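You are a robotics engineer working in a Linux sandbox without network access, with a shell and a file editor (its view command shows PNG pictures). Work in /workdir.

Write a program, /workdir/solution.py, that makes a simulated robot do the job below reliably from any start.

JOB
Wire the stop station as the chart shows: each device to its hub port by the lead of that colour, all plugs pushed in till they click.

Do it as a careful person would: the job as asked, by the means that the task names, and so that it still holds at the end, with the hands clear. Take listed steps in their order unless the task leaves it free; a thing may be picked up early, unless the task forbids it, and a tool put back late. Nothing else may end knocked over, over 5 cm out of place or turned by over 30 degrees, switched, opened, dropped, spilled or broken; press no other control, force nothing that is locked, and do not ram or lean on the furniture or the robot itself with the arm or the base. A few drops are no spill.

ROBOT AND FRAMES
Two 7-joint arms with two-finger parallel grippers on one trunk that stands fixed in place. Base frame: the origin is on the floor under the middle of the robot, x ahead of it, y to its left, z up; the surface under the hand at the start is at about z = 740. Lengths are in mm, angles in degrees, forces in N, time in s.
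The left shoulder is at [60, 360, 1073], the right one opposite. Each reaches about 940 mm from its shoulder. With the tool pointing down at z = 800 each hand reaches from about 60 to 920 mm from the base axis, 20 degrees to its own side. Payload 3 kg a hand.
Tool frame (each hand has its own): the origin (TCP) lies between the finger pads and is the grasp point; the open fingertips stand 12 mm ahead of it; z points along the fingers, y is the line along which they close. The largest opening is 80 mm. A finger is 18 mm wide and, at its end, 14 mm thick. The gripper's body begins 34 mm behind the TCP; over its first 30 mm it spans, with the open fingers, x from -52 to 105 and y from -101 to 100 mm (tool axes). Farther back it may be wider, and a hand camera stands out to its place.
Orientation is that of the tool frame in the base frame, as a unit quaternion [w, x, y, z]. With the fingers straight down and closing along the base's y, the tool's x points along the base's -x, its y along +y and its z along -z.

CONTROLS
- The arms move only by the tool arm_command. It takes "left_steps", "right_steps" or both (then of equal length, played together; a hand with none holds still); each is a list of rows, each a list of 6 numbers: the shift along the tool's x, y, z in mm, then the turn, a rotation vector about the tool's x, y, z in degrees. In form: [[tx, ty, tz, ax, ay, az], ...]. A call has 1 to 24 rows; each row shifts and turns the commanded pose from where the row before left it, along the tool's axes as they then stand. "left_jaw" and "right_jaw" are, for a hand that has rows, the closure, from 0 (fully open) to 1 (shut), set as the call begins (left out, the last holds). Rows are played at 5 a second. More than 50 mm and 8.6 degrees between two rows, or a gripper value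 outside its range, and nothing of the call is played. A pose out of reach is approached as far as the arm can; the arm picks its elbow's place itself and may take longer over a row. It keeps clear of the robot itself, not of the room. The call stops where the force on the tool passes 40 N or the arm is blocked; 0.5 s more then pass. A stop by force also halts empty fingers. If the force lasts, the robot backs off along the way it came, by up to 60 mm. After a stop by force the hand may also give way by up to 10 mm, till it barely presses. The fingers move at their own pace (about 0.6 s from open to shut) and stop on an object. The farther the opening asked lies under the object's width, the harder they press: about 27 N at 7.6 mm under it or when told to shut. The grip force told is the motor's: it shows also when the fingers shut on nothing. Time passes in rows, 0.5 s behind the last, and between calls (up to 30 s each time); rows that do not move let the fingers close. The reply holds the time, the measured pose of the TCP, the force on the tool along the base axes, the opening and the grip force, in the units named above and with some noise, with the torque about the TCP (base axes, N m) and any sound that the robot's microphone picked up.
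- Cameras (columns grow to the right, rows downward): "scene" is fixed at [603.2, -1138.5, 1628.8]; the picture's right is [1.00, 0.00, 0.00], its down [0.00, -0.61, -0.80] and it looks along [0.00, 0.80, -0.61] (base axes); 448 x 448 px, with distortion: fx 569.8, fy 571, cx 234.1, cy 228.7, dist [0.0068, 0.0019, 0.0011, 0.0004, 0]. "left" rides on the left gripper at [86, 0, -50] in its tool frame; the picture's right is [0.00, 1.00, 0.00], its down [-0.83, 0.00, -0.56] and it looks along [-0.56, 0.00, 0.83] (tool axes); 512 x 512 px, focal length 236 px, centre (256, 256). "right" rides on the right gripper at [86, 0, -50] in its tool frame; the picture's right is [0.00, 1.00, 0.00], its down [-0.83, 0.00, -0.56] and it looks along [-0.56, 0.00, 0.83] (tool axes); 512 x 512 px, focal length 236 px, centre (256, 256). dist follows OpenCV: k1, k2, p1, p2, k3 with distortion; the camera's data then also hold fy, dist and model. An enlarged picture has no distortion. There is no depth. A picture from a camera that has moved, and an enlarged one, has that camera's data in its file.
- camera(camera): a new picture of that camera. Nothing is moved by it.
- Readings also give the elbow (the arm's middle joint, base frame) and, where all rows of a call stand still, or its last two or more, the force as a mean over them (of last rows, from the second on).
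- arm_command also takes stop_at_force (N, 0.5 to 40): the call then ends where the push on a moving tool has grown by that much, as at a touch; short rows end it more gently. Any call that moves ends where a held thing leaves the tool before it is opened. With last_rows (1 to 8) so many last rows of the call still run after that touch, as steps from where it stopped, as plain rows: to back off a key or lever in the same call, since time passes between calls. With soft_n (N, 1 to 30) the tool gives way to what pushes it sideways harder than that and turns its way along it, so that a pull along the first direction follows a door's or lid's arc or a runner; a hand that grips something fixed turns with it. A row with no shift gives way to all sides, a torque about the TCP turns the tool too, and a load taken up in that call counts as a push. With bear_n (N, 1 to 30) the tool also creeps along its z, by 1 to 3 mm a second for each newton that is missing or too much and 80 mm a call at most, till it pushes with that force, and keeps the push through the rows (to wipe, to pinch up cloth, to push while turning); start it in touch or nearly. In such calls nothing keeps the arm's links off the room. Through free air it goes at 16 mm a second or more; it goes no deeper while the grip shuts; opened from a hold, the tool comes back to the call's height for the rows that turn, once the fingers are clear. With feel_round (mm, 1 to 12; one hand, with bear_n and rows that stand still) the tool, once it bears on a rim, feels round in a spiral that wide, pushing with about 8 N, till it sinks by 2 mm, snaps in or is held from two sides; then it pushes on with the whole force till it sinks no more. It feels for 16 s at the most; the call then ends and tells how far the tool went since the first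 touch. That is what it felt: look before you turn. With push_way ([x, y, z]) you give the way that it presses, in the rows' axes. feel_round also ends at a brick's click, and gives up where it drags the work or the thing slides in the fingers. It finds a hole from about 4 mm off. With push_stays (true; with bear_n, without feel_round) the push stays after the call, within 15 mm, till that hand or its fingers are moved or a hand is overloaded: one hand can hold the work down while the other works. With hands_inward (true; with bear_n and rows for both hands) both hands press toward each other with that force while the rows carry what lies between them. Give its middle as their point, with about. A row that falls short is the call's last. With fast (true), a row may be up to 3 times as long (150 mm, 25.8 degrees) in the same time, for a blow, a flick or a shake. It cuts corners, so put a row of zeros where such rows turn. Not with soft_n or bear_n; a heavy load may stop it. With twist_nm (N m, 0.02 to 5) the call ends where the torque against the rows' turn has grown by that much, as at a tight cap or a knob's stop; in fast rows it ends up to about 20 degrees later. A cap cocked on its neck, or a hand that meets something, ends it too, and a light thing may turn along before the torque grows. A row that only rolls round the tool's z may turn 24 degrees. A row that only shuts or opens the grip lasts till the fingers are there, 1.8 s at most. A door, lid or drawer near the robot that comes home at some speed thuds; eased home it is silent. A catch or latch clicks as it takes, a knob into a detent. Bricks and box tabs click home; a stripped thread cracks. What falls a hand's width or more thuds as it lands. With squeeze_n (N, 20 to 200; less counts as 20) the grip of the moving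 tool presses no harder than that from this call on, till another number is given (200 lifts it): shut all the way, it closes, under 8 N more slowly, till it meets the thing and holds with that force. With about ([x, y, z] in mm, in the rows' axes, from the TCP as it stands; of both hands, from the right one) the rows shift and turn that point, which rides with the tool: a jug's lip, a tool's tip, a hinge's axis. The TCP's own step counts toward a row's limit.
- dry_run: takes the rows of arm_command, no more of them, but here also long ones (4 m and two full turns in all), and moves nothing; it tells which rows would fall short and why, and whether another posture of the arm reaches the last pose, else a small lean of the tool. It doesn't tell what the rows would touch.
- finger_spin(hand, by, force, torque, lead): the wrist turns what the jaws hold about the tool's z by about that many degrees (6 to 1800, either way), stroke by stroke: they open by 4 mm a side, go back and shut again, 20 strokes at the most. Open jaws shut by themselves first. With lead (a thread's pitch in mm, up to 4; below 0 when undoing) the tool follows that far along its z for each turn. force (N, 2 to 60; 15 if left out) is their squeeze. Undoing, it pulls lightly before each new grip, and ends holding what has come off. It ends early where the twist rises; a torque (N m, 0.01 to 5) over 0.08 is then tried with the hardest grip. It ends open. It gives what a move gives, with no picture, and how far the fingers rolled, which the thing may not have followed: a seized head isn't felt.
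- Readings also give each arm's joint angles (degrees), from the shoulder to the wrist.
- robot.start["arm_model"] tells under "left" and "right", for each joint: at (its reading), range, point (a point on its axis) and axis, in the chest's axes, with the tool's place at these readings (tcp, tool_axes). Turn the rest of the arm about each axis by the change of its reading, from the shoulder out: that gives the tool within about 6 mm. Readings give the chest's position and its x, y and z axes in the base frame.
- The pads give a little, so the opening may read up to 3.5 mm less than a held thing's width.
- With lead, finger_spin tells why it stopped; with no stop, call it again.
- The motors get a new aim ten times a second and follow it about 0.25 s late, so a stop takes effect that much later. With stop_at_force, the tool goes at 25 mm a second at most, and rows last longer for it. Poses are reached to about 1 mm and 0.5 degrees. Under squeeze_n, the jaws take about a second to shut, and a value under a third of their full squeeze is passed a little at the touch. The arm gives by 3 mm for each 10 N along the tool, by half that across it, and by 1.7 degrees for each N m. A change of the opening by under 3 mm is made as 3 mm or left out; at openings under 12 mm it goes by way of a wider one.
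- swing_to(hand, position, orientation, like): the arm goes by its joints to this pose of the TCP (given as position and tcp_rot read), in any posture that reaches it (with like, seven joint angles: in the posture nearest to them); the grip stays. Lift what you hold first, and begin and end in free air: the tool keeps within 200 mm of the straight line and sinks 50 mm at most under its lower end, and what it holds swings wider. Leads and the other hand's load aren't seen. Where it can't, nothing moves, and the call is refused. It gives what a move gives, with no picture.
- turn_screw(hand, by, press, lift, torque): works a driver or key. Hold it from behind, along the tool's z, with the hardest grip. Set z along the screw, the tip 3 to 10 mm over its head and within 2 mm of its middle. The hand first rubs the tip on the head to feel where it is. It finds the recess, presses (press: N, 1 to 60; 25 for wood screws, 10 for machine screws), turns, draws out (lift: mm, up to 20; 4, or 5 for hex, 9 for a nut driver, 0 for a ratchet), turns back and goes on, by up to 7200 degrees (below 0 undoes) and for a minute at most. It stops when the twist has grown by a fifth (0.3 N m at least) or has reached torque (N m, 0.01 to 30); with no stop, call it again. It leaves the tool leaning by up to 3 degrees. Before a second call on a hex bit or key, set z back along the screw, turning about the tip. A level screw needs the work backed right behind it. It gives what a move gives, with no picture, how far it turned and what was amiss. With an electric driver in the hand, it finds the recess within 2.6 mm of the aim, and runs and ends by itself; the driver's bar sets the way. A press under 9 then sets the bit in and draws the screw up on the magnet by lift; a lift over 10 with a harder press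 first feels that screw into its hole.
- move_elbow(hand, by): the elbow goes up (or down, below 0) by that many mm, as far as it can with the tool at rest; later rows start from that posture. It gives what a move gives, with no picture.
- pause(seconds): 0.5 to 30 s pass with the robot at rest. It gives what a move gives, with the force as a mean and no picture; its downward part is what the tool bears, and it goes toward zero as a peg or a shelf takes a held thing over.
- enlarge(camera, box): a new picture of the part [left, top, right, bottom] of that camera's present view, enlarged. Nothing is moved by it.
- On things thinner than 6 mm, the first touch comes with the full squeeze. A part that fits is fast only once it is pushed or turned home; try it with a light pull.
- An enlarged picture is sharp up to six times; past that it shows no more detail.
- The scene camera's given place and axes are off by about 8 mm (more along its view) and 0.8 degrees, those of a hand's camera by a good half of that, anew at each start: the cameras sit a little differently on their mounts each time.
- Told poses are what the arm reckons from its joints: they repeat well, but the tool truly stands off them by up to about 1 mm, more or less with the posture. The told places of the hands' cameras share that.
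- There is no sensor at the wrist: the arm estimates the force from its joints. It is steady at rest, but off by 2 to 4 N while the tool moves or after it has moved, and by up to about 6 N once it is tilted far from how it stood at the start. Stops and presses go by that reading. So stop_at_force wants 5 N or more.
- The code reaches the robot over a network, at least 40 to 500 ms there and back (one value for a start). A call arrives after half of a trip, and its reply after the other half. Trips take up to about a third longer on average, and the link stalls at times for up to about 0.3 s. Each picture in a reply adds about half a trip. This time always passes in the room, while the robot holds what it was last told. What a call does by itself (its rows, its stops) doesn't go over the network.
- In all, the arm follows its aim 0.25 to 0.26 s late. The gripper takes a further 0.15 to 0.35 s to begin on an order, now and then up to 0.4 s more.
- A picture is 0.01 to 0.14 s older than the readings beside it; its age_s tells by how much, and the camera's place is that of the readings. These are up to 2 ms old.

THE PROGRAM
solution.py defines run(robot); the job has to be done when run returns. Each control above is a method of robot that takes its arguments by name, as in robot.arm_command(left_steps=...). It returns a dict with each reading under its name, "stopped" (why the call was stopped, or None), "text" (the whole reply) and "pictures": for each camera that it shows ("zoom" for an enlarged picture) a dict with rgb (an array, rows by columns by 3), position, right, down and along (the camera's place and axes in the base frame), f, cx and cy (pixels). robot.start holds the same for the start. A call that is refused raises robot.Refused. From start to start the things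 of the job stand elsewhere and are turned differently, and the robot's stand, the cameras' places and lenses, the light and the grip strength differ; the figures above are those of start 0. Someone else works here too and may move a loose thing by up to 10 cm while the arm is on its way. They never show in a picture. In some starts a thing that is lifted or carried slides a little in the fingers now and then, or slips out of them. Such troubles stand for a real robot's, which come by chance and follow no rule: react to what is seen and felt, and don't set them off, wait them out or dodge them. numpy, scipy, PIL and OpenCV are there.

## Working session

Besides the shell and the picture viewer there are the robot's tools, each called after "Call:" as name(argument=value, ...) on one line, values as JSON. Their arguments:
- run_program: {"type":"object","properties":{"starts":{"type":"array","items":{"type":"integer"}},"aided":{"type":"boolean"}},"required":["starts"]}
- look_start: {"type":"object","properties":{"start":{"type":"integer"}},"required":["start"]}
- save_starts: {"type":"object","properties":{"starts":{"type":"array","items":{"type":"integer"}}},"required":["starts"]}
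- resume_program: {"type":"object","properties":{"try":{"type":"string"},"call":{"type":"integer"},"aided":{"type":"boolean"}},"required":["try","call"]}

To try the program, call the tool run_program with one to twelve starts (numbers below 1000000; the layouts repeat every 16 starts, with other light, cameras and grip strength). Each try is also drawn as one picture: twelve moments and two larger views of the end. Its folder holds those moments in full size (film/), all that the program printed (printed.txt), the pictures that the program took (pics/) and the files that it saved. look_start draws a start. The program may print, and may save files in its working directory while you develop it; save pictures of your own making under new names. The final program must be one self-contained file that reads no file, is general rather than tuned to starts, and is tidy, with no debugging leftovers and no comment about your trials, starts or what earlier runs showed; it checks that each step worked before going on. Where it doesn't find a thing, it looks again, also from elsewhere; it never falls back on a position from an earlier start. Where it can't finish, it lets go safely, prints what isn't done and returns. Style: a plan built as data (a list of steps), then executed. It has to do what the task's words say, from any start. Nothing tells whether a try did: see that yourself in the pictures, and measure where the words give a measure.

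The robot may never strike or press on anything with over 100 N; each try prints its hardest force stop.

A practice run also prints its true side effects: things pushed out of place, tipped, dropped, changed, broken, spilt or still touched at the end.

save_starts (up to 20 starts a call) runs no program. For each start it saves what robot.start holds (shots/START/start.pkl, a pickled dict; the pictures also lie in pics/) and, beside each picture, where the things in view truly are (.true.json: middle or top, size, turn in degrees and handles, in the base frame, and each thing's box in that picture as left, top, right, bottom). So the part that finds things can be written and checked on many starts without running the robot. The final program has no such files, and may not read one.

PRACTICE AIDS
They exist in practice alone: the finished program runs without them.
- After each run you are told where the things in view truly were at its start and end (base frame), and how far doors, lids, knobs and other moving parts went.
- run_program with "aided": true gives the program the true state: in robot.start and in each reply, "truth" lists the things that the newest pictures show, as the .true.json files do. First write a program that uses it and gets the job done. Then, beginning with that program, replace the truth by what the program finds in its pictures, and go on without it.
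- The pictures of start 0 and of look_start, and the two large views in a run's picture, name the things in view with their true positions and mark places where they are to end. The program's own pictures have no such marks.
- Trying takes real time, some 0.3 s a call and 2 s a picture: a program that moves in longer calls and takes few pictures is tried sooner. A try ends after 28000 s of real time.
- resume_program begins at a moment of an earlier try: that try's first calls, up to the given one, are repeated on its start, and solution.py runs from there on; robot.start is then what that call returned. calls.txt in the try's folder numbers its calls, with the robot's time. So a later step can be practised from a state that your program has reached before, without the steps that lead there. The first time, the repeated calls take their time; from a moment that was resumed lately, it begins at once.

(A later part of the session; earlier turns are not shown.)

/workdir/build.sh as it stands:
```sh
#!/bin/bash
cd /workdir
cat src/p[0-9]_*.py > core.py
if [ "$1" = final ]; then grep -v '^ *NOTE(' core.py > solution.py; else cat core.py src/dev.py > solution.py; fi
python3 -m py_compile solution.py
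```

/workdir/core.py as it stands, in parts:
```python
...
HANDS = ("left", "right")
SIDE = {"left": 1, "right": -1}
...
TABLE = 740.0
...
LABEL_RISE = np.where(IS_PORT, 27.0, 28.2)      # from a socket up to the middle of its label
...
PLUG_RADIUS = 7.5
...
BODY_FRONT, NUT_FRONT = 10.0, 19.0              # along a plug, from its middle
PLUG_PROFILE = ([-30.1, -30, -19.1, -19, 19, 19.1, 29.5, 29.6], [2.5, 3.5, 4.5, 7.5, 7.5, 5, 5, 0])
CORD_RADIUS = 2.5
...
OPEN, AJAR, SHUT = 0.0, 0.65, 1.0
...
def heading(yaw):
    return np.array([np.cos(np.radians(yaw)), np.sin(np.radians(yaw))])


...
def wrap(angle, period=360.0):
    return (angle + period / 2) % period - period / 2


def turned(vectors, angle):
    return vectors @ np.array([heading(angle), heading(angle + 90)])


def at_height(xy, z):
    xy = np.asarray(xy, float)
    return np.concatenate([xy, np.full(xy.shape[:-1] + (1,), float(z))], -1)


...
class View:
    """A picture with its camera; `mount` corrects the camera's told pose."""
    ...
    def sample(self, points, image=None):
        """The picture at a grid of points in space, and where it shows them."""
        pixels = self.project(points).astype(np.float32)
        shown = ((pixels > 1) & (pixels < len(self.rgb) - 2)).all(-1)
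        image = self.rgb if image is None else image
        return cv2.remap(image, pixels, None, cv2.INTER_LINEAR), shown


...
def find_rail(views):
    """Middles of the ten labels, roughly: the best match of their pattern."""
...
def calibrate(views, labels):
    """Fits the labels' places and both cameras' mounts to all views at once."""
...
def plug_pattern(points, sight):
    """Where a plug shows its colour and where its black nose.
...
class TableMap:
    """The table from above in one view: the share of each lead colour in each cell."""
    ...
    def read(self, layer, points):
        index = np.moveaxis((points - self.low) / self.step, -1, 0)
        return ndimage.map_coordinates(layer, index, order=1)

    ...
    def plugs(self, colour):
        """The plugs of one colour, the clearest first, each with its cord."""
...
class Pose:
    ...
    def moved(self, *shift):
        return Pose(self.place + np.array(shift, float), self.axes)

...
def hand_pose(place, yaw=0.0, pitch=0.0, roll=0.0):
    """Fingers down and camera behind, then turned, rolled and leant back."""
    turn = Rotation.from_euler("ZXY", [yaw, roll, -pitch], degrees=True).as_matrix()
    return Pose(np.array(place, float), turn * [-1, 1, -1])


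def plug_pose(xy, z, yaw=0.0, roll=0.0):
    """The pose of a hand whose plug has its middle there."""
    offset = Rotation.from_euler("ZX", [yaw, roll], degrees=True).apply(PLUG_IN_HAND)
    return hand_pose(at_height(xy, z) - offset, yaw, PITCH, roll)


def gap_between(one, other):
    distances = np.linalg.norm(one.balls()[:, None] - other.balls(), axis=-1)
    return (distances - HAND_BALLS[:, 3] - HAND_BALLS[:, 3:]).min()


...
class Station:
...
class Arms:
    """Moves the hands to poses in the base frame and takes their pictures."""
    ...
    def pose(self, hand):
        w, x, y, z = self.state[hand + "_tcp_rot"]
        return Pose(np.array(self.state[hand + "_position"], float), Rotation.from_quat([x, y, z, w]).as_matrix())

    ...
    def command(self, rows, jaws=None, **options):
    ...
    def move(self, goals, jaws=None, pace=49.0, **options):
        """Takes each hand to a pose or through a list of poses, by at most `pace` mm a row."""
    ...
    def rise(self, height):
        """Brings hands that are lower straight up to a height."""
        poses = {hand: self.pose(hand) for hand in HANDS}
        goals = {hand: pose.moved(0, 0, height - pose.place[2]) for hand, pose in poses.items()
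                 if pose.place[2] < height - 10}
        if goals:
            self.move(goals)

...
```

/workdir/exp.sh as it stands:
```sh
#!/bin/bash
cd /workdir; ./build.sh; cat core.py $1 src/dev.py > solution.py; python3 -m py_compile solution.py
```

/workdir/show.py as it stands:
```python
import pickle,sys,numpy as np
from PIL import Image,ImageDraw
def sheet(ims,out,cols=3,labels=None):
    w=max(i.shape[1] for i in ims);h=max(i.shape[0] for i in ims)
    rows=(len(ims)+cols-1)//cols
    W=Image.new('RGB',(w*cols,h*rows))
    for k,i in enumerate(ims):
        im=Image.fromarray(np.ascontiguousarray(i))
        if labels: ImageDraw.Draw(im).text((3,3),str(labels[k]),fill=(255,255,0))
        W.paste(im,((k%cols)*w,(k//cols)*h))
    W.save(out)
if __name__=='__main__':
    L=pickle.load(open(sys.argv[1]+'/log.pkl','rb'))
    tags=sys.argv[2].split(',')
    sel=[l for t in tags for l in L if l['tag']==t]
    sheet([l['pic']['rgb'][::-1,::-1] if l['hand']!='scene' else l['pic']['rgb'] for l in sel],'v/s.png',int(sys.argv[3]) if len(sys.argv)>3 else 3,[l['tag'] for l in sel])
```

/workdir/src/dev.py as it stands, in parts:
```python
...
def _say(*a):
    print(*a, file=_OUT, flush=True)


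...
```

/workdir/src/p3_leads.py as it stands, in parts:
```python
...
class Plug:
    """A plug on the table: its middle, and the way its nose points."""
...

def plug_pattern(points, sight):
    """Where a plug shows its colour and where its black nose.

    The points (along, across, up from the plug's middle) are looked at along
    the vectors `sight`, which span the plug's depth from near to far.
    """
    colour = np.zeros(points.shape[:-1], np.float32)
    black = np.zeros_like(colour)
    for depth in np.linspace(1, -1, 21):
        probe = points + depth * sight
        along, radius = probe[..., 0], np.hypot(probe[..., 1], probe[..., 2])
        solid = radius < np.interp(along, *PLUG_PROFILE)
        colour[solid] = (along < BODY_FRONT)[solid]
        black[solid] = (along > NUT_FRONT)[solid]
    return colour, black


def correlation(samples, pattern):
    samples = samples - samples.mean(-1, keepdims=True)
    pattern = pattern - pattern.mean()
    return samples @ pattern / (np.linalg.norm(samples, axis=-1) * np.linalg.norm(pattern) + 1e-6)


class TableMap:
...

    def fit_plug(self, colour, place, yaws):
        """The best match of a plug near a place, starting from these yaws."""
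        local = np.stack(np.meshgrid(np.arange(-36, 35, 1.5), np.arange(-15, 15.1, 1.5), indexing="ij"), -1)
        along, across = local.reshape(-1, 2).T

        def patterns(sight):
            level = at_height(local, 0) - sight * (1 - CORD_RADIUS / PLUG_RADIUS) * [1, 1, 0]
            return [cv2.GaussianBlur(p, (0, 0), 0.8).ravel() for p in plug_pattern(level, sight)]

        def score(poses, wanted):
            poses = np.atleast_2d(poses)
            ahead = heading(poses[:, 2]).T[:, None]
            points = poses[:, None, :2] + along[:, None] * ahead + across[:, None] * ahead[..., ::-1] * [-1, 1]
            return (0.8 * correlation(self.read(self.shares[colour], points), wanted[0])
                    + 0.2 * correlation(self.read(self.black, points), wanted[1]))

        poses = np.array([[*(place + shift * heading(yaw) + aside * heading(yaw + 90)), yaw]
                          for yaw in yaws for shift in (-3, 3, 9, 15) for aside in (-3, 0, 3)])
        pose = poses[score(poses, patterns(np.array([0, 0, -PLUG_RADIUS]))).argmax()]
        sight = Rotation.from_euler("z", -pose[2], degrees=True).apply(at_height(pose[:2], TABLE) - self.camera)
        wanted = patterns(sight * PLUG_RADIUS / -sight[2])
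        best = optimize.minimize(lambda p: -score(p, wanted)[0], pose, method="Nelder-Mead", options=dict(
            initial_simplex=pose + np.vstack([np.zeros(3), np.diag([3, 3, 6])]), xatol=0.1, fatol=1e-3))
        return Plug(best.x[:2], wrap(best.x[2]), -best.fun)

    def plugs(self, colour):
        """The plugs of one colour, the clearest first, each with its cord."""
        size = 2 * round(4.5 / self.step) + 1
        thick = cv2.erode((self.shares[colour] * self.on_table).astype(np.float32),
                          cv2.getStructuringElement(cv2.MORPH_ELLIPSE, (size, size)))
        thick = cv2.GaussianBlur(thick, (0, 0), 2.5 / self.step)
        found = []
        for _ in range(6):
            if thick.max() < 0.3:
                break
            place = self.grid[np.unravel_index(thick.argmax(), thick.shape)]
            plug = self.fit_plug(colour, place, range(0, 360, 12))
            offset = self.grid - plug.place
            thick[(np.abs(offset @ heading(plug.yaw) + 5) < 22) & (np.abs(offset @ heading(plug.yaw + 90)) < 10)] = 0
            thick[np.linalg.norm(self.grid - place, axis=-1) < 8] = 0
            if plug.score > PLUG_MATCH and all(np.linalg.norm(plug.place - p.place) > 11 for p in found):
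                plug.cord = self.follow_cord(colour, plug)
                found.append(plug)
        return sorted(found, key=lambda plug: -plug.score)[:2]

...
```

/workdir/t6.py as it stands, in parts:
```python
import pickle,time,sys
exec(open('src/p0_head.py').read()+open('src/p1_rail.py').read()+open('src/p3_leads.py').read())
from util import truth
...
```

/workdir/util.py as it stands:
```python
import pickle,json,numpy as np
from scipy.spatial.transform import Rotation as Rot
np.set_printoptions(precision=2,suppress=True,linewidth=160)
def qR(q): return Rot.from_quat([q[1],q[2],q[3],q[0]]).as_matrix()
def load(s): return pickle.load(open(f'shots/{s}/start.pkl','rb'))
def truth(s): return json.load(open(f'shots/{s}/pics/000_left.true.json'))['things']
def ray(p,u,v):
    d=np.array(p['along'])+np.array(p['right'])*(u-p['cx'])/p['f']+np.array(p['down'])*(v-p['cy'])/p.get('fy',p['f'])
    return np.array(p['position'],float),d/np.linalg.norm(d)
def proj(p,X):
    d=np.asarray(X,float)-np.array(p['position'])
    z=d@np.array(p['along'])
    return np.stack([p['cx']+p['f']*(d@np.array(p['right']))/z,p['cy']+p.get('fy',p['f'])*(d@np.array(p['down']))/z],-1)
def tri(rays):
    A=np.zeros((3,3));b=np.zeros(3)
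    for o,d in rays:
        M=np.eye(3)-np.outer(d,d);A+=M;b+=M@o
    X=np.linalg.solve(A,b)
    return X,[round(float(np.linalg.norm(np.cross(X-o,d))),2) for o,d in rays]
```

Call:
run_program(starts=[1,6,11], aided=true)

```text
start 1: the program ran to its end; ended at 125 s after 81 calls; force stops 0; side effects: none; picture: runs/016_start1/film.png
truly, at the start (base frame, mm): yellow lead middle [452.0, -189.0, 743.0]; yellow plug middle [544.0, -111.0, 747.0], turned -62.0 degrees; yellow plug middle [569.0, -157.0, 747.0], turned -62.0 degrees; green lead middle [598.0, 397.0, 743.0]; green plug middle [716.0, 373.0, 747.0], turned -114.0 degrees; green plug middle [695.0, 325.0, 747.0], turned -114.0 degrees; red lead middle [576.0, -282.0, 743.0]; red plug middle [688.0, -237.0, 747.0], turned -81.0 degrees; red plug middle [697.0, -289.0, 747.0], turned -81.0 degrees; blue lead middle [510.0, 27.0, 743.0]; blue plug middle [620.0, 77.0, 747.0], turned -78.0 degrees; blue plug middle [630.0, 26.0, 747.0], turned -78.0 degrees; white lead middle [597.0, 246.0, 743.0]; white plug middle [716.0, 265.0, 747.0], turned -93.0 degrees; white plug middle [713.0, 213.0, 747.0], turned -93.0 degrees
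truly, at the end (base frame, mm): yellow lead middle [452.0, -189.0, 743.0]; yellow plug middle [544.0, -111.0, 747.0], turned -62.0 degrees; yellow plug middle [569.0, -157.0, 747.0], turned -62.0 degrees; green lead middle [503.0, 438.0, 743.0]; green plug middle [623.0, 413.0, 748.0], turned -113.0 degrees; green plug middle [598.0, 368.0, 748.0], turned -113.0 degrees; red lead middle [498.0, -297.0, 743.0]; red plug middle [613.0, -257.0, 748.0], turned -80.0 degrees; red plug middle [614.0, -305.0, 748.0], turned -82.0 degrees; blue lead middle [409.0, 5.0, 742.0]; blue plug middle [517.0, 65.0, 748.0], turned -76.0 degrees; blue plug middle [531.0, -6.0, 748.0], turned -81.0 degrees; white lead middle [507.0, 252.0, 743.0]; white plug middle [619.0, 269.0, 748.0], turned -95.0 degrees; white plug middle [630.0, 228.0, 748.0], turned -94.0 degrees

start 6: the program ran to its end; ended at 147 s after 88 calls; force stops 0; side effects: none; picture: runs/016_start6/film.png
truly, at the start (base frame, mm): yellow lead middle [487.0, -214.0, 743.0]; yellow plug middle [605.0, -190.0, 747.0], turned -91.0 degrees; yellow plug middle [604.0, -242.0, 747.0], turned -91.0 degrees; green lead middle [620.0, 398.0, 743.0]; green plug middle [740.0, 379.0, 747.0], turned -111.0 degrees; green plug middle [721.0, 331.0, 747.0], turned -111.0 degrees; red lead middle [596.0, -331.0, 743.0]; red plug middle [714.0, -305.0, 747.0], turned -90.0 degrees; red plug middle [714.0, -357.0, 747.0], turned -90.0 degrees; blue lead middle [601.0, 19.0, 743.0]; blue plug middle [721.0, 16.0, 747.0], turned -104.0 degrees; blue plug middle [709.0, -34.0, 747.0], turned -104.0 degrees; white lead middle [560.0, 181.0, 743.0]; white plug middle [679.0, 166.0, 747.0], turned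 -110.0 degrees; white plug middle [662.0, 117.0, 747.0], turned -110.0 degrees
truly, at the end (base frame, mm): yellow lead middle [404.0, -209.0, 741.0]; yellow plug middle [519.0, -188.0, 748.0], turned -92.0 degrees; yellow plug middle [524.0, -235.0, 748.0], turned -93.0 degrees; green lead middle [526.0, 436.0, 743.0]; green plug middle [646.0, 422.0, 748.0], turned -112.0 degrees; green plug middle [626.0, 365.0, 748.0], turned -112.0 degrees; red lead middle [546.0, -329.0, 743.0]; red plug middle [661.0, -301.0, 747.0], turned -91.0 degrees; red plug middle [665.0, -359.0, 748.0], turned -92.0 degrees; blue lead middle [510.0, 37.0, 743.0]; blue plug middle [636.0, 28.0, 748.0], turned -102.0 degrees; blue plug middle [612.0, -9.0, 748.0], turned -103.0 degrees; white lead middle [478.0, 214.0, 743.0]; white plug middle [587.0, 198.0, 748.0], turned -114.0 degrees; white plug middle [589.0, 152.0, 748.0], turned -112.0 degrees

start 11: the program ran to its end; ended at 122 s after 83 calls; force stops 0; side effects: none; picture: runs/016_start11/film.png
truly, at the start (base frame, mm): yellow lead middle [528.0, -32.0, 743.0]; yellow plug middle [641.0, -74.0, 747.0], turned -123.0 degrees; yellow plug middle [613.0, -117.0, 747.0], turned -123.0 degrees; green lead middle [688.0, 422.0, 743.0]; green plug middle [809.0, 417.0, 747.0], turned -104.0 degrees; green plug middle [796.0, 367.0, 747.0], turned -104.0 degrees; red lead middle [650.0, -295.0, 743.0]; red plug middle [747.0, -224.0, 747.0], turned -66.0 degrees; red plug middle [768.0, -271.0, 747.0], turned -66.0 degrees; blue lead middle [617.0, 94.0, 743.0]; blue plug middle [731.0, 134.0, 747.0], turned -83.0 degrees; blue plug middle [737.0, 82.0, 747.0], turned -83.0 degrees; white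 lead middle [556.0, 284.0, 743.0]; white plug middle [670.0, 244.0, 747.0], turned -122.0 degrees; white plug middle [642.0, 200.0, 747.0], turned -122.0 degrees
truly, at the end (base frame, mm): yellow lead middle [528.0, -32.0, 743.0]; yellow plug middle [641.0, -74.0, 747.0], turned -123.0 degrees; yellow plug middle [613.0, -117.0, 747.0], turned -123.0 degrees; green lead middle [579.0, 451.0, 743.0]; green plug middle [700.0, 443.0, 748.0], turned -103.0 degrees; green plug middle [685.0, 398.0, 748.0], turned -104.0 degrees; red lead middle [564.0, -335.0, 743.0]; red plug middle [671.0, -274.0, 748.0], turned -69.0 degrees; red plug middle [677.0, -315.0, 748.0], turned -66.0 degrees; blue lead middle [513.0, 78.0, 743.0]; blue plug middle [619.0, 116.0, 748.0], turned -85.0 degrees; blue plug middle [637.0, 76.0, 748.0], turned -81.0 degrees; white lead middle [497.0, 323.0, 743.0]; white plug middle [602.0, 268.0, 747.0], turned -126.0 degrees; white plug middle [592.0, 254.0, 747.0], turned -117.0 degrees
```

```bash
cd /workdir && for s in 1 6 11; do echo ==== $s; grep -E "LEAD|^     |TROUBLE|stopped|thud" runs/016_start$s/trace.txt | cut -c1-200; done
```

```text
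==== 1
LEAD white leg light ['plug(713,266,-2 deg,0.96)', 'plug(711,214,-2 deg,0.94)'] grip [553.3 273.6] -2.4858201477358364
     grip w 4.2 1.6 (716,265 y-3) (713,213 y-3) c(597,245,743)
     towed (616,269 y-3) (630,228 y-4) c(506,254,743)
     W t 31.7 (616,269 y-3) (630,228 y-4) c(505,254,743)
     open (619,269 y-5) (630,228 y-4) c(507,252,743)
     away (619,269 y-5) (630,228 y-4) c(507,252,743)
     W t 37.3 (619,269 y-5) (630,228 y-4) c(507,252,743)
LEAD red hook ['plug(687,-237,10 deg,0.95)', 'plug(695,-289,10 deg,0.93)'] grip [ 531.8 -290.4] 8.324780029618392
     grip w 3.6 0.1 (688,-237 y9) (697,-289 y9) c(576,-282,743)
     towed (614,-256 y10) (609,-309 y10) c(495,-299,743)
     W t 56.8 (613,-257 y10) (609,-309 y10) c(495,-299,743)
     away (613,-257 y10) (614,-305 y8) c(498,-297,743)
     W t 62.2 (613,-257 y10) (614,-305 y8) c(498,-297,743)
LEAD green apex light ['plug(692,326,-24 deg,0.94)', 'plug(712,373,-25 deg,0.94)'] grip [522.3 432.9] -116.3735709511255
47 t 78.0 l [522.5, 432.9, 753.8] F [0.3, -0.4, 1.3] w 3.9  stopped in row 1 (left hand): the held thing left the tool; the commanded pose is now the measured one 
     grip w 3.9 23.8 (710,375 y-28) (686,329 y-18) c(591,399,743)
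     towed (621,415 y-25) (598,368 y-23) c(502,439,743)
     W t 83.2 (621,415 y-25) (598,368 y-23) c(502,439,743)
     open (623,413 y-23) (598,368 y-23) c(503,438,743)
     away (623,413 y-23) (598,368 y-23) c(503,438,743)
     W t 89.2 (623,413 y-23) (598,368 y-23) c(503,438,743)
LEAD blue apex hard ['plug(628,25,11 deg,0.96)', 'plug(617,76,10 deg,0.95)'] grip [433.   14.6] -93.58347870338476
     grip w 3.9 24.8 (615,76 y9) (625,24 y13) c(505,27,743)
     towed (515,65 y13) (529,-7 y11) c(408,5,743)
     W t 111.6 (515,65 y13) (529,-7 y11) c(408,5,743)
     open (517,65 y14) (531,-7 y9) c(409,5,742)
     away (517,65 y14) (531,-6 y9) c(409,5,742)
     W t 117.4 (517,65 y14) (531,-6 y9) c(409,5,742)
==== 6
LEAD white leg light ['plug(680,165,-20 deg,0.90)', 'plug(662,116,-19 deg,0.86)'] grip [530.1 220.3] -19.536053926549727
     grip w 4.2 1.8 (679,166 y-20) (662,117 y-20) c(560,181,743)
     towed (586,199 y-20) (590,152 y-22) c(477,215,743)
     W t 33.6 (586,199 y-20) (589,152 y-22) c(477,215,743)
     open (587,199 y-22) (589,152 y-22) c(477,214,743)
     away (587,198 y-24) (589,152 y-22) c(478,214,743)
     W t 39.4 (587,198 y-24) (589,152 y-22) c(478,214,743)
LEAD yellow hook ['plug(602,-242,-1 deg,0.96)', 'plug(604,-190,-1 deg,0.96)'] grip [ 436.9 -211.4] -1.2643804423674563
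     grip w 3.4 0.0 (605,-190 y-1) (604,-242 y-1) c(487,-214,743)
     towed (516,-187 y-2) (522,-235 y-3) c(401,-209,743)
     W t 58.8 (516,-187 y-2) (522,-235 y-3) c(401,-209,743)
     away (519,-188 y-2) (524,-235 y-3) c(404,-209,741)
     W t 64.5 (519,-188 y-2) (524,-235 y-3) c(404,-209,741)
LEAD red apex light ['plug(712,-305,1 deg,0.90)', 'plug(712,-358,1 deg,0.87)'] grip [ 518.1 -330.9] 98.81105715895825
     grip w 4.2 3.6 (710,-305 y-1) (711,-357 y0) c(593,-331,743)
45 t 83.0 r [470.1, -330.0, 754.1] F [-0.7, -0.1, 2.0] w 4.2  stopped in row 7 (right hand): the held thing left the tool; the commanded pose is now the measured one 
TROUBLE stopped in row 7 (right hand): the held thing left the tool; the commanded pose is now the measured one
LEAD green apex hard ['plug(722,331,-21 deg,0.96)', 'plug(741,379,-22 deg,0.94)'] grip [547.1 430.4] -112.16846852699767
     grip w 3.0 32.9 (734,383 y-28) (716,332 y-17) c(617,401,743)
     towed (644,423 y-22) (625,365 y-21) c(525,437,744)
     W t 106.2 (644,423 y-22) (625,365 y-21) c(525,437,744)
     open (646,422 y-22) (625,365 y-21) c(526,436,743)
     away (646,422 y-22) (626,365 y-22) c(526,436,743)
     W t 112.2 (646,422 y-22) (626,365 y-22) c(526,436,743)
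LEAD blue leg light ['plug(708,-34,-13 deg,0.96)', 'plug(720,16,-15 deg,0.91)'] grip [553.3   0.5] -22.98636747989815
     grip w 4.2 1.6 (721,16 y-14) (709,-34 y-14) c(601,19,743)
     towed (636,28 y-12) (610,-10 y-13) c(509,37,744)
     W t 135.0 (636,28 y-12) (611,-10 y-14) c(510,37,743)
     open (636,28 y-12) (612,-9 y-13) c(510,37,743)
     away (636,28 y-12) (612,-9 y-13) c(510,37,743)
     W t 141.0 (636,28 y-12) (612,-9 y-13) c(510,37,743)
==== 11
LEAD white leg light ['plug(642,199,-31 deg,0.94)', 'plug(670,244,-31 deg,0.94)'] grip [506.7 284. ] -36.70411023879112
     grip w 4.3 1.5 (670,244 y-32) (642,200 y-32) c(556,284,743)
     towed (596,280 y-30) (559,254 y-32) c(478,330,743)
     W t 29.2 (596,280 y-30) (559,254 y-32) c(478,330,743)
     open (596,280 y-30) (566,254 y-28) c(481,330,743)
     away (597,277 y-33) (578,255 y-27) c(488,327,743)
     W t 34.6 (602,268 y-36) (591,254 y-27) c(497,323,743)
     W t 36.3 (602,268 y-36) (592,254 y-27) c(497,323,743)
LEAD red hook ['plug(747,-224,24 deg,0.97)', 'plug(767,-272,24 deg,0.94)'] grip [ 609.8 -314.7] 23.011989951802224
     grip w 3.1 0.1 (747,-224 y24) (768,-271 y24) c(650,-295,743)
     towed (679,-261 y25) (688,-314 y24) c(575,-333,743)
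     W t 56.0 (679,-262 y25) (688,-314 y24) c(575,-333,743)
     away (671,-274 y21) (676,-316 y25) c(564,-336,743)
     W t 61.3 (671,-274 y21) (677,-315 y24) c(564,-335,743)
LEAD green apex light ['plug(795,367,-15 deg,0.94)', 'plug(807,418,-14 deg,0.93)'] grip [609.9 445. ] -106.8744955363985
     grip w 4.8 3.4 (807,418 y-15) (793,368 y-13) c(686,422,743)
     towed (710,446 y-16) (697,392 y-14) c(590,449,743)
     W t 81.2 (710,446 y-16) (696,392 y-14) c(589,449,743)
     open (714,443 y-14) (700,392 y-16) c(593,447,743)
     away (700,443 y-13) (685,398 y-14) c(579,451,743)
     W t 86.7 (700,443 y-13) (685,398 y-14) c(579,451,743)
LEAD blue apex hard ['plug(728,134,7 deg,0.95)', 'plug(734,83,7 deg,0.93)'] grip [540.8  77.3] -75.96611681268925
     grip w 3.4 35.1 (723,132 y2) (732,82 y12) c(612,93,743)
     towed (625,123 y6) (634,64 y9) c(513,79,743)
     W t 108.0 (625,123 y6) (634,64 y9) c(513,79,743)
     open (629,122 y7) (638,66 y7) c(517,79,743)
     away (615,118 y6) (627,68 y7) c(505,78,743)
     W t 113.8 (619,117 y5) (636,75 y9) c(512,78,743)
     W t 115.4 (619,116 y5) (637,76 y9) c(513,78,743)
```

```bash
cd /workdir && cat > e5.py <<'E'
def run(robot):
    robot.start.setdefault("arm_model",{h:{"point":[0,[60,360*SIDE[h],0]]} for h in HANDS})
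    a=Arms(robot)
    p=a.pose('left')
    for i in range(1,9):
        try: a.move({'left':a.pose('left').moved(-2.0,0,0)},pace=1.0)
        except Trouble as e: _say('T',e); break
    _say(a.state['text'][-300:])
    a.command({h:np.zeros((1,6)) for h in HANDS},dict.fromkeys(HANDS,AJAR))
    a.rise(950)
    def row(h,g):
        s=a.pose(h); return [[*((g.place-s.place)@s.axes),*Rotation.from_matrix(s.axes.T@g.axes).as_rotvec(degrees=True)]]
    for (bx,by) in ((600,0),(520,280)):
      for roll,dy in ((0,15),(25,15),(25,-10),(40,15)):
        a.move({'right':hand_pose([520,by-330,1000])})
        out=[]
        a.move({'left':plug_pose([bx-80,by+210],TABLE+55+100,dy+(30 if by else 0),-roll)})
        for yaw in (20,0,-20,-40):
            yaw+=(30 if by else 0)
            best=None
            for d in (-60,-40,-20,0,20,40,60,80):
                g=plug_pose([bx,by+d],TABLE+7.5+100,yaw)
                r=robot._r.dry_run(right_steps=row('right',g))
                if 'every row' not in r['text']: break
                best=(210-d,round(gap_between(g,a.pose('left'))))
            out.append((yaw,best))
        _say('B',bx,by,'roll',roll,'yaw',dy,out,r['text'][:140],a.state['left_elbow'])
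E
./exp.sh e5.py
```

```text
(no output)
```

Call:
resume_program(try="013_start2", call=57, aided=true)

```text
start 2: the program crashed; ended at 120 s after 143 calls; force stops 0; side effects: none; picture: runs/017_start2/film.png
truly, at the start (base frame, mm): yellow lead middle [516.0, 15.0, 747.0]; yellow plug middle [640.0, 13.0, 748.0], turned -103.0 degrees; yellow plug middle [620.0, -42.0, 750.0], turned -104.0 degrees; green lead middle [472.0, 472.0, 743.0]; green plug middle [593.0, 475.0, 747.0], turned -101.0 degrees; green plug middle [583.0, 424.0, 747.0], turned -101.0 degrees; red lead middle [609.0, -75.0, 743.0]; red plug middle [723.0, -115.0, 747.0], turned -125.0 degrees; red plug middle [693.0, -158.0, 747.0], turned -125.0 degrees; blue lead middle [542.0, 40.0, 743.0]; blue plug middle [625.0, 127.0, 747.0], turned -59.0 degrees; blue plug middle [655.0, 84.0, 747.0], turned -55.0 degrees; white lead middle [610.0, 318.0, 743.0]; white plug middle [696.0, 403.0, 747.0], turned -58.0 degrees; white plug middle [724.0, 358.0, 747.0], turned -58.0 degrees
truly, at the end (base frame, mm): yellow lead middle [518.0, 16.0, 747.0]; yellow plug middle [638.0, -1.0, 748.0], turned -113.0 degrees; yellow plug middle [622.0, -40.0, 749.0], turned -103.0 degrees; green lead middle [472.0, 472.0, 743.0]; green plug middle [593.0, 475.0, 747.0], turned -101.0 degrees; green plug middle [583.0, 424.0, 747.0], turned -101.0 degrees; red lead middle [608.0, -73.0, 743.0]; red plug middle [723.0, -116.0, 748.0], turned -125.0 degrees; red plug middle [695.0, -149.0, 747.0], turned -118.0 degrees; blue lead middle [542.0, 40.0, 743.0]; blue plug middle [625.0, 127.0, 747.0], turned -59.0 degrees; blue plug middle [655.0, 84.0, 747.0], turned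 -55.0 degrees; white lead middle [606.0, -47.0, 749.0]; white plug middle [717.0, 56.0, 748.0], turned -65.0 degrees; white plug middle [699.0, -170.0, 747.0], turned -124.0 degrees
Traceback (most recent call last):
  File "solution.py", line 995, in run
    _run(spy)
    ~~~~^^^^^
  File "solution.py", line 914, in run
    a.move({'left':plug_pose([bx-80,by+210],TABLE+55+100,dy+(30 if by else 0),-roll)})
    ~~~~~~^^^^^^^^^^^^^^^^^^^^^^^^^^^^^^^^^^^^^^^^^^^^^^^^^^^^^^^^^^^^^^^^^^^^^^^^^^^^
  File "solution.py", line 685, in move
    raise Trouble(f"the {hand} hand did not arrive")
<run_path>.Trouble: the left hand did not arrive
```

```bash
cd /workdir && cat runs/017_start2/trace.txt | cut -c1-330
```

```text
1 t 77.3 l [727.2, 55.6, 793.0] F [0.2, -0.3, -1.0] w 14.1  held [ 0.1  1.  -8. ] tilt 90  
2 t 78.5 l [726.7, 55.7, 792.9] F [6.7, -1.5, -2.3] w 14.1  held [-0.4  0.9 -7.9] tilt 91  
3 t 79.7 l [724.3, 55.8, 792.8] F [6.9, -2.8, -2.2] w 14.1  held [-0.   0.8 -7.8] tilt 91  
4 t 80.9 l [723.4, 55.6, 792.8] F [7.5, -3.0, -0.8] w 14.1  held [-0.1  1.  -7.8] tilt 91  
5 t 82.1 l [717.6, 55.7, 792.7] F [-3.3, -0.3, 2.2] w 14.1  held [-0.3  0.9 -7.7] tilt 91  pop
6 t 83.4 l [716.1, 55.4, 792.3] F [-3.3, -1.8, 1.1] w 14.1  held [-0.8  1.3 -8.2] tilt 90  
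7 t 84.6 l [714.6, 55.4, 792.3] F [-3.3, -0.8, 0.6] w 14.1  held [-0.3  0.3 -8.4] tilt 90  
8 t 85.8 l [712.2, 55.6, 791.7] F [-3.8, -0.1, -0.3] w 14.1  held [ 0.1  1.  -7.7] tilt 90  
ht_width: 14.1
right_grasp_force: 30.1
right_joint angles: [5.8, 31.8, 10.2, 124.5, 7.8, -3.0, 8.0]
right_elbow: [293.0, -322.0, 1299.1]
left joints allow a turn about the tool's z of: [280.0, -140.0]
chest position: [-0.1, 0.0, 1072.9]
chest axes: [[1.0, 0.0, 0.0], [0.0, 1.0, 0.0], [0.0, 0.0, 1.0]]
9 t 86.8 l [712.2, 55.6, 791.8] F [-3.7, 0.2, -0.1] w 28.1   
9 t 86.8 r [676.6, -191.7, 838.6] F [0.1, -0.9, -2.6] w 28.1   
10 t 88.4 l [712.0, 55.6, 949.9] F [-1.1, -0.3, -1.8] w 28.1   
10 t 88.4 r [676.1, -192.0, 949.9] F [0.7, -0.9, -2.4] w 28.1   
11 t 90.2 r [520.5, -330.1, 1000.0] F [-0.6, 0.1, -0.5] w 28.1   
12 t 92.3 l [513.2, 208.2, 902.3] F [-0.3, -0.6, 0.2] w 28.1   
B 600 0 roll 0 yaw 15 [(20, (130, -15)), (0, (150, -7)), (-20, (190, 7)), (-40, (190, -7))] right hand would fall short: row 1 (row 1: the arm would meet the other arm; short by 14.0 mm and 2.0 degrees; no clear posture reaches the  [120.1, 253.0, 1375.0]
13 t 96.2 r [519.8, -330.2, 999.8] F [-0.7, 0.1, 0.4] w 28.1   
14 t 98.6 l [511.6, 209.6, 901.7] F [-2.7, -1.9, 0.2] w 28.1   
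B 600 0 roll 25 yaw 15 [(20, (130, 10)), (0, (130, 2)), (-20, (150, -1)), (-40, (170, -1))] right hand would fall short: row 1 (row 1: the arm would meet the other arm; short by 9.0 mm and 1.0 degrees; no clear posture reaches the l [181.0, 322.0, 1374.2]
15 t 102.8 r [520.0, -330.2, 1000.0] F [0.0, 0.6, -0.3] w 28.1   
16 t 104.2 l [513.3, 214.0, 901.6] F [-1.8, -0.9, -0.7] w 28.1   
B 600 0 roll 25 yaw -10 [(20, (130, 27)), (0, (130, 23)), (-20, (130, 2)), (-40, (130, -4))] every row is in reach [229.1, 346.2, 1352.0]
17 t 108.2 r [519.6, -328.7, 999.7] F [-0.5, -0.1, -0.1] w 28.1   
18 t 110.1 l [512.1, 212.3, 900.9] F [-3.3, -3.2, -0.6] w 28.1   
B 600 0 roll 40 yaw 15 [(20, (130, 30)), (0, (130, 25)), (-20, (130, 0)), (-40, (150, 1))] right hand would fall short: row 1 (row 1: the arm would meet the other arm; short by 8.0 mm and 1.0 degrees; no clear posture reaches the l [226.1, 457.1, 1337.0]
19 t 116.7 r [518.9, -50.9, 1000.7] F [-1.8, 0.6, -1.0] w 28.1   
20 t 120.0 l [455.9, 411.8, 899.5] F [-2.4, 0.4, -1.2] w 28.1   
Traceback (most recent call last):
  File "solution.py", line 995, in run
    _run(spy)
    ~~~~^^^^^
  File "solution.py", line 914, in run
    a.move({'left':plug_pose([bx-80,by+210],TABLE+55+100,dy+(30 if by else 0),-roll)})
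    ~~~~~~^^^^^^^^^^^^^^^^^^^^^^^^^^^^^^^^^^^^^^^^^^^^^^^^^^^^^^^^^^^^^^^^^^^^^^^^^^^^
  File "solution.py", line 685, in move
    raise Trouble(f"the {hand} hand did not arrive")
<run_path>.Trouble: the left hand did not arrive
```

```bash
cd /workdir && tail -2 runs/017_start2/calls.txt | cut -c1-900; python3 - <<'E'
from util import *
S=load(0); m=S['arm_model']['left']
for k in m: print(k, np.round(m[k],2).tolist())
print(S['arm_model']['right']['range'], S['arm_model']['right']['axis'])
E
```

```text
199 116.7 s arm_command
200 120.0 s arm_command
at [6.28, -10.04, 4.25, 124.03, 0.83, 66.05, 10.11]
range [[-164.0, 164.0], [-99.0, 99.0], [-164.0, 164.0], [6.0, 174.0], [-164.0, 164.0], [-33.0, 179.0], [-209.0, 119.0]]
point [[60.0, 360.0, 0.0], [60.0, 360.0, 0.0], [5.2, 366.0, 311.2], [85.1, 351.1, 325.5], [463.2, 282.3, 244.6], [463.2, 282.3, 244.6], [549.7, 266.8, 137.5]]
axis [[0.0, 0.0, -1.0], [0.11, 0.99, 0.0], [0.17, -0.02, -0.98], [0.18, 0.98, 0.01], [-0.9, 0.16, 0.41], [0.18, 0.98, -0.0], [0.0, 0.0, 1.0]]Traceback (most recent call last):
  File "<stdin>", line 3, in <module>
    return _wrapfunc(a, 'round', decimals=decimals, out=out)
    return _wrapit(obj, method, *args, **kwds)
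    result = getattr(arr, method)(*args, **kwds)
numpy._core._exceptions._UFuncOutputCastingError: Cannot cast ufunc 'multiply' output from dtype('float64') to dtype('bool') with casting rule 'same_kind'
```

```bash
cd /workdir && ./build.sh && cat > t8.py <<'E'
import pickle,sys,os
os.chdir('/workdir'); exec(open('core.py').read())
np.set_printoptions(precision=1,suppress=True,linewidth=200)
for run in sys.argv[1:]:
    L=pickle.load(open('runs/%s_start%s/log.pkl'%tuple(run.split('.')),'rb'))
    V=[View(l['pic'],l['hand'],np.zeros(6)) for l in L if 'survey' in l['tag']]
    mounts,lab=calibrate(V,find_rail(V[:2]))
    st=Station(lab-np.outer(LABEL_RISE,[0,0,1]),lab[:,0].mean()-345)
    print(run,st.face)
    for l in L:
        if 'take' in l['tag'] and l['truth']:
            v=View(l['pic'],l['hand'],mounts[l['hand']]); tcp=np.array(l['state'][l['hand']+'_position'])
            if tcp[2]<820: continue
            t=min([t for t in l['truth'] if 'plug' in t['name']],key=lambda t:np.linalg.norm(t['centre'][:2]-tcp[:2]-[20,0]))
            c=np.array(t['centre'][:2])
            m=TableMap(v,st,c-140,c+140,1.0)
            p=min(m.plugs(t['name'].split()[0]),key=lambda p:np.linalg.norm(p.place-c),default=None)
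            if p: print(l['tag'],t['name'],c,t['yaw'],'err',turned(p.place-c,-p.yaw),wrap(p.yaw-t['yaw']-90,180).round(1),round(p.score,2),'cam',(v.place-at_height(c,747)).round())
E
python3 t8.py 013.0 013.2 013.4 013.14
```

```text
013.0 744.8828984382894
27 take_first_plug blue plug [638.  25.] -53.0 err [ 5.8 -1.7] -2.3 0.78 cam [-100.  -68.   92.]
34 take_second_plug blue plug [612.  59.] -43.0 err [ 5.7 -0.6] -0.6 0.85 cam [-98. -67.  93.]
36 take_second_plug blue plug [612.  59.] -43.0 err [ 6.8 -0.9] 0.1 0.84 cam [-96. -67.  89.]
013.2 744.154525965256
38 take_first_plug white plug [663. 306.] -59.0 err [1.4 0.1] 0.2 0.78 cam [-129.  -71.   97.]
40 take_first_plug white plug [663. 306.] -59.0 err [5.6 0.1] -0.4 0.88 cam [-101.  -64.   98.]
47 take_second_plug white plug [684. 195.] -87.0 err [ 0.2 -1.9] 1.0 0.79 cam [-131.   -6.   93.]
49 take_second_plug white plug [684. 195.] -87.0 err [-0.4 -1.8] -1.5 0.81 cam [-117.   -7.   92.]
84 take_first_plug green plug [630. 326.] -76.0 err [ 2.  -1.1] 0.2 0.79 cam [-131.  -40.   96.]
91 take_second_plug green plug [612. 171.] -121.0 err [ 3.1 -0.5] -2.3 0.79 cam [-132.   48.   94.]
93 take_second_plug green plug [612. 171.] -121.0 err [ 3.5 -0.4] -2.5 0.79 cam [-132.   48.   94.]
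013.4 744.6939759102027
27 take_first_plug white plug [593. 172.] 37.0 err [7.6 0.3] 0.7 0.72 cam [-76. 100. 102.]
34 take_second_plug green plug [680. 358.] -58.0 err [-0.3  0.3] 0.9 0.78 cam [-166. -110.   95.]
35 take_second_plug green plug [680. 358.] -58.0 err [-0.8  0.4] 0.8 0.78 cam [-166. -110.   95.]
013.14 794.7506844225379
27 take_first_plug blue plug [671. -43.] -103.0 err [ 4.7 -1.2] -0.2 0.82 cam [-121.   30.  100.]
34 take_second_plug blue plug [690.  -1.] -93.0 err [ 1.9 -2.2] 0.1 0.79 cam [-119.   31.   93.]
```

```bash
cd /workdir && cat > t9.py <<'E'
import pickle,sys,os
os.chdir('/workdir'); exec(open('core.py').read())
from show import sheet
ims=[]
for run,n in (('013.0',27),('013.0',36),('013.2',40),('013.2',49),('013.14',27),('013.2',91)):
    L=pickle.load(open('runs/%s_start%s/log.pkl'%tuple(run.split('.')),'rb'))
    V=[View(l['pic'],l['hand'],np.zeros(6)) for l in L if 'survey' in l['tag']]
    mounts,lab=calibrate(V,find_rail(V[:2]))
    l=[l for l in L if l['n']==n][0]
    v=View(l['pic'],l['hand'],mounts[l['hand']]); tcp=np.array(l['state'][l['hand']+'_position'])
    t=min([t for t in l['truth'] if 'plug' in t['name']],key=lambda t:np.linalg.norm(t['centre'][:2]-tcp[:2]-[20,0]))
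    c=np.array(t['centre'][:2]); yaw=wrap(t['yaw']+90,180)
    a,b=np.meshgrid(np.arange(50,-50,-.25),np.arange(40,-40,-.25),indexing='ij')
    G=at_height(c+a[...,None]*heading(yaw)+b[...,None]*heading(yaw+90),747.5)
    im=v.sample(G)[0].astype(np.uint8).copy()
    for d in (-30,-19,0,10,19,30): cv2.line(im,(100,int((50-d)*4)),(120,int((50-d)*4)),(255,0,255))
    cv2.line(im,(160,0),(160,30),(255,0,255))
    ims.append(im)
sheet(ims,'v/s.png',6)
E
python3 t9.py
```

```text
(no output)
```

View /workdir/v/s.png

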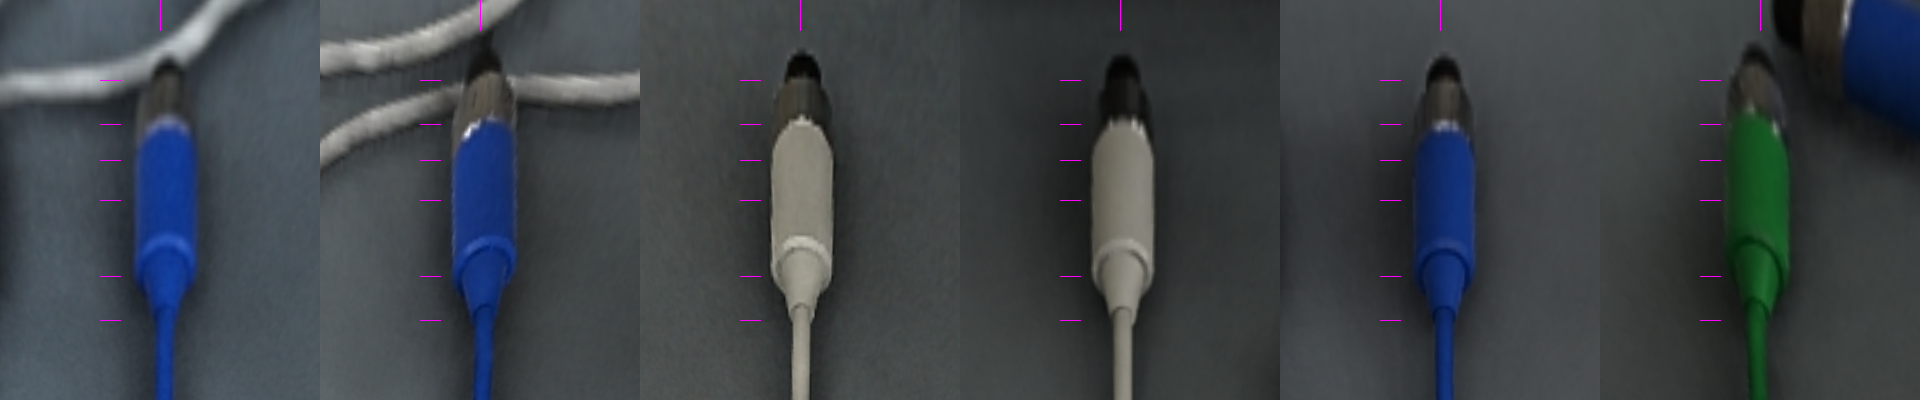

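```bash
cd /workdir && cat > t9.py <<'E'
import pickle,sys,os
os.chdir('/workdir'); exec(open('core.py').read())
from show import sheet
ims=[]
for run,n in (('013.0',36),('013.2',40),('013.14',27)):
    L=pickle.load(open('runs/%s_start%s/log.pkl'%tuple(run.split('.')),'rb'))
    V=[View(l['pic'],l['hand'],np.zeros(6)) for l in L if 'survey' in l['tag']]
    mounts,lab=calibrate(V,find_rail(V[:2]))
    st=Station(lab-np.outer(LABEL_RISE,[0,0,1]),lab[:,0].mean()-345)
    l=[l for l in L if l['n']==n][0]
    v=View(l['pic'],l['hand'],mounts[l['hand']]); tcp=np.array(l['state'][l['hand']+'_position'])
    t=min([t for t in l['truth'] if 'plug' in t['name']],key=lambda t:np.linalg.norm(t['centre'][:2]-tcp[:2]-[20,0]))
    c=np.array(t['centre'][:2]); yaw=wrap(t['yaw']+90,180)
    a,b=np.meshgrid(np.arange(50,-50,-.5),np.arange(25,-25,-.5),indexing='ij')
    P=c+a[...,None]*heading(yaw)+b[...,None]*heading(yaw+90)
    m=TableMap(v,st,c-140,c+140,1.0)
    sight = Rotation.from_euler("z", -yaw, degrees=True).apply(at_height(c, TABLE) - v.place); sight=sight*7.5/-sight[2]
    col,bl=plug_pattern(np.stack([a,b,0*a],-1)-sight*(2/3)*[1,1,0],sight)
    for im in (np.stack([m.read(m.shares[t['name'].split()[0]],P),m.read(m.black,P),0*a],-1),np.stack([col,bl,0*a],-1)):
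        ims.append(cv2.resize((im*255).astype(np.uint8),None,fx=2,fy=2))
sheet(ims,'v/s.png',6)
E
python3 t9.py
```

```text
(no output)
```

View /workdir/v/s.png

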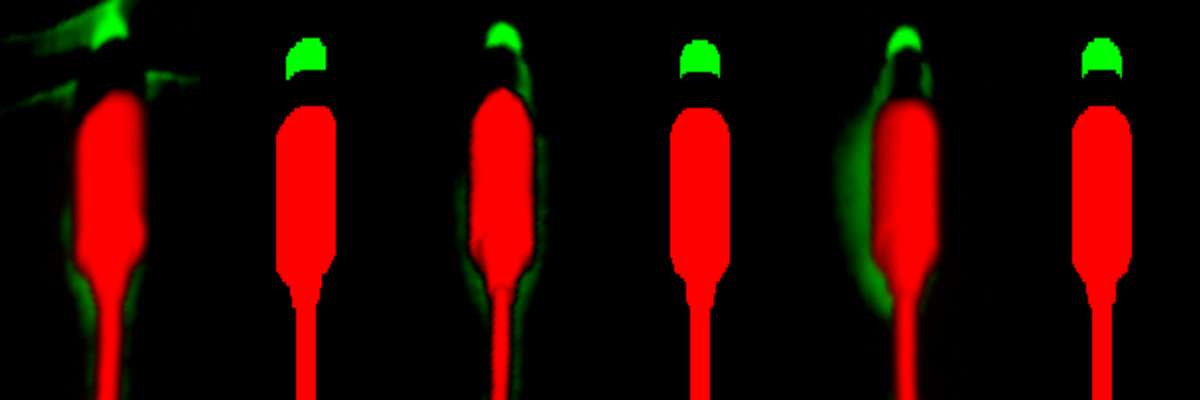

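```bash
cd /workdir && python3 - <<'E'
s=open('src/p3_leads.py').read()
a=s.index('def plug_pattern'); b=s.index('def correlation')
s=s[:a]+'''def plug_pattern(cells, camera):
    """Where a plug shows its colour and where its black nose in the table's map.

    The cells and the camera are given from the plug's middle: along, across, up.
    """
    rays = at_height(cells, CORD_RADIUS - PLUG_RADIUS) - camera
    colour = np.zeros(cells.shape[:-1], np.float32)
    black = np.zeros_like(colour)
    for height in np.linspace(-PLUG_RADIUS, PLUG_RADIUS, 21):
        probe = camera + rays * (height - camera[2]) / rays[..., 2:]
        along = probe[..., 0]
        solid = np.hypot(probe[..., 1], height) < np.interp(along, *PLUG_PROFILE)
        colour[solid] = (along < BODY_FRONT)[solid]
        black[solid] = (along > NUT_FRONT)[solid]
    return [cv2.GaussianBlur(layer, (0, 0), 0.8).ravel() for layer in (colour, black)]


'''+s[b:]
a=s.index('    def fit_plug'); b=s.index('    def plugs')
s=s[:a]+'''    def fit_plug(self, colour, place):
        """The best match of a plug near a place."""
        cells = np.stack(np.meshgrid(np.arange(-36, 45, 1.5), np.arange(-18, 18.1, 1.5), indexing="ij"), -1)
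        along, across = cells.reshape(-1, 2).T

        def score(poses, wanted):
            poses = np.atleast_2d(poses)
            ahead = heading(poses[:, 2]).T[:, None]
            points = poses[:, None, :2] + along[:, None] * ahead + across[:, None] * ahead[..., ::-1] * [-1, 1]
            return (0.8 * correlation(self.read(self.shares[colour], points), wanted[0])
                    + 0.2 * correlation(self.read(self.black, points), wanted[1]))

        poses = np.array([[*(place + shift * heading(yaw) + aside * heading(yaw + 90)), yaw]
                          for yaw in range(0, 360, 12) for shift in (-3, 3, 9, 15) for aside in (-3, 0, 3)])
        pose = poses[score(poses, plug_pattern(cells, np.array([0, 0, 1000.0]))).argmax()]
        camera = at_height(turned(self.camera[:2] - pose[:2], -pose[2]), self.camera[2] - TABLE - PLUG_RADIUS)
        wanted = plug_pattern(cells, camera)
        best = optimize.minimize(lambda p: -score(p, wanted)[0], pose, method="Nelder-Mead", options=dict(
            initial_simplex=pose + np.vstack([np.zeros(3), np.diag([3, 3, 6])]), xatol=0.1, fatol=1e-3))
        return Plug(best.x[:2], wrap(best.x[2]), -best.fun)

'''+s[b:]
s=s.replace("self.fit_plug(colour, place, range(0, 360, 12))","self.fit_plug(colour, place)")
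open('src/p3_leads.py','w').write(s)
E
./build.sh; python3 t8.py 013.0 013.2 013.4 013.14
```

```text
013.0 744.8828984382894
27 take_first_plug blue plug [638.  25.] -53.0 err [-1.7 -1.9] -1.1 0.85 cam [-100.  -68.   92.]
34 take_second_plug blue plug [612.  59.] -43.0 err [ 0.1 -0.3] 0.4 0.93 cam [-98. -67.  93.]
36 take_second_plug blue plug [612.  59.] -43.0 err [ 0.5 -0.6] 0.8 0.93 cam [-96. -67.  89.]
013.2 744.154525965256
38 take_first_plug white plug [663. 306.] -59.0 err [ 0.7 -0. ] -1.9 0.85 cam [-129.  -71.   97.]
40 take_first_plug white plug [663. 306.] -59.0 err [-0.   0.3] -0.1 0.92 cam [-101.  -64.   98.]
47 take_second_plug white plug [684. 195.] -87.0 err [-1.5 -1.8] -1.2 0.83 cam [-131.   -6.   93.]
49 take_second_plug white plug [684. 195.] -87.0 err [-1.4 -1.2] 0.0 0.88 cam [-117.   -7.   92.]
84 take_first_plug green plug [630. 326.] -76.0 err [ 1.2 -1.1] 0.5 0.91 cam [-131.  -40.   96.]
91 take_second_plug green plug [612. 171.] -121.0 err [ 1.1 -0.7] -2.3 0.8 cam [-132.   48.   94.]
93 take_second_plug green plug [612. 171.] -121.0 err [ 1.6 -0.6] -2.6 0.81 cam [-132.   48.   94.]
013.4 744.6939759102027
27 take_first_plug white plug [593. 172.] 37.0 err [1.7 0.6] -0.1 0.74 cam [-76. 100. 102.]
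34 take_second_plug green plug [680. 358.] -58.0 err [-4.8  0.4] 0.8 0.76 cam [-166. -110.   95.]
35 take_second_plug green plug [680. 358.] -58.0 err [-5.2  0.5] 0.9 0.76 cam [-166. -110.   95.]
013.14 794.7506844225379
27 take_first_plug blue plug [671. -43.] -103.0 err [-1.3 -1.3] 0.3 0.88 cam [-121.   30.  100.]
34 take_second_plug blue plug [690.  -1.] -93.0 err [-0.4 -1.5] 0.1 0.83 cam [-119.   31.   93.]
```

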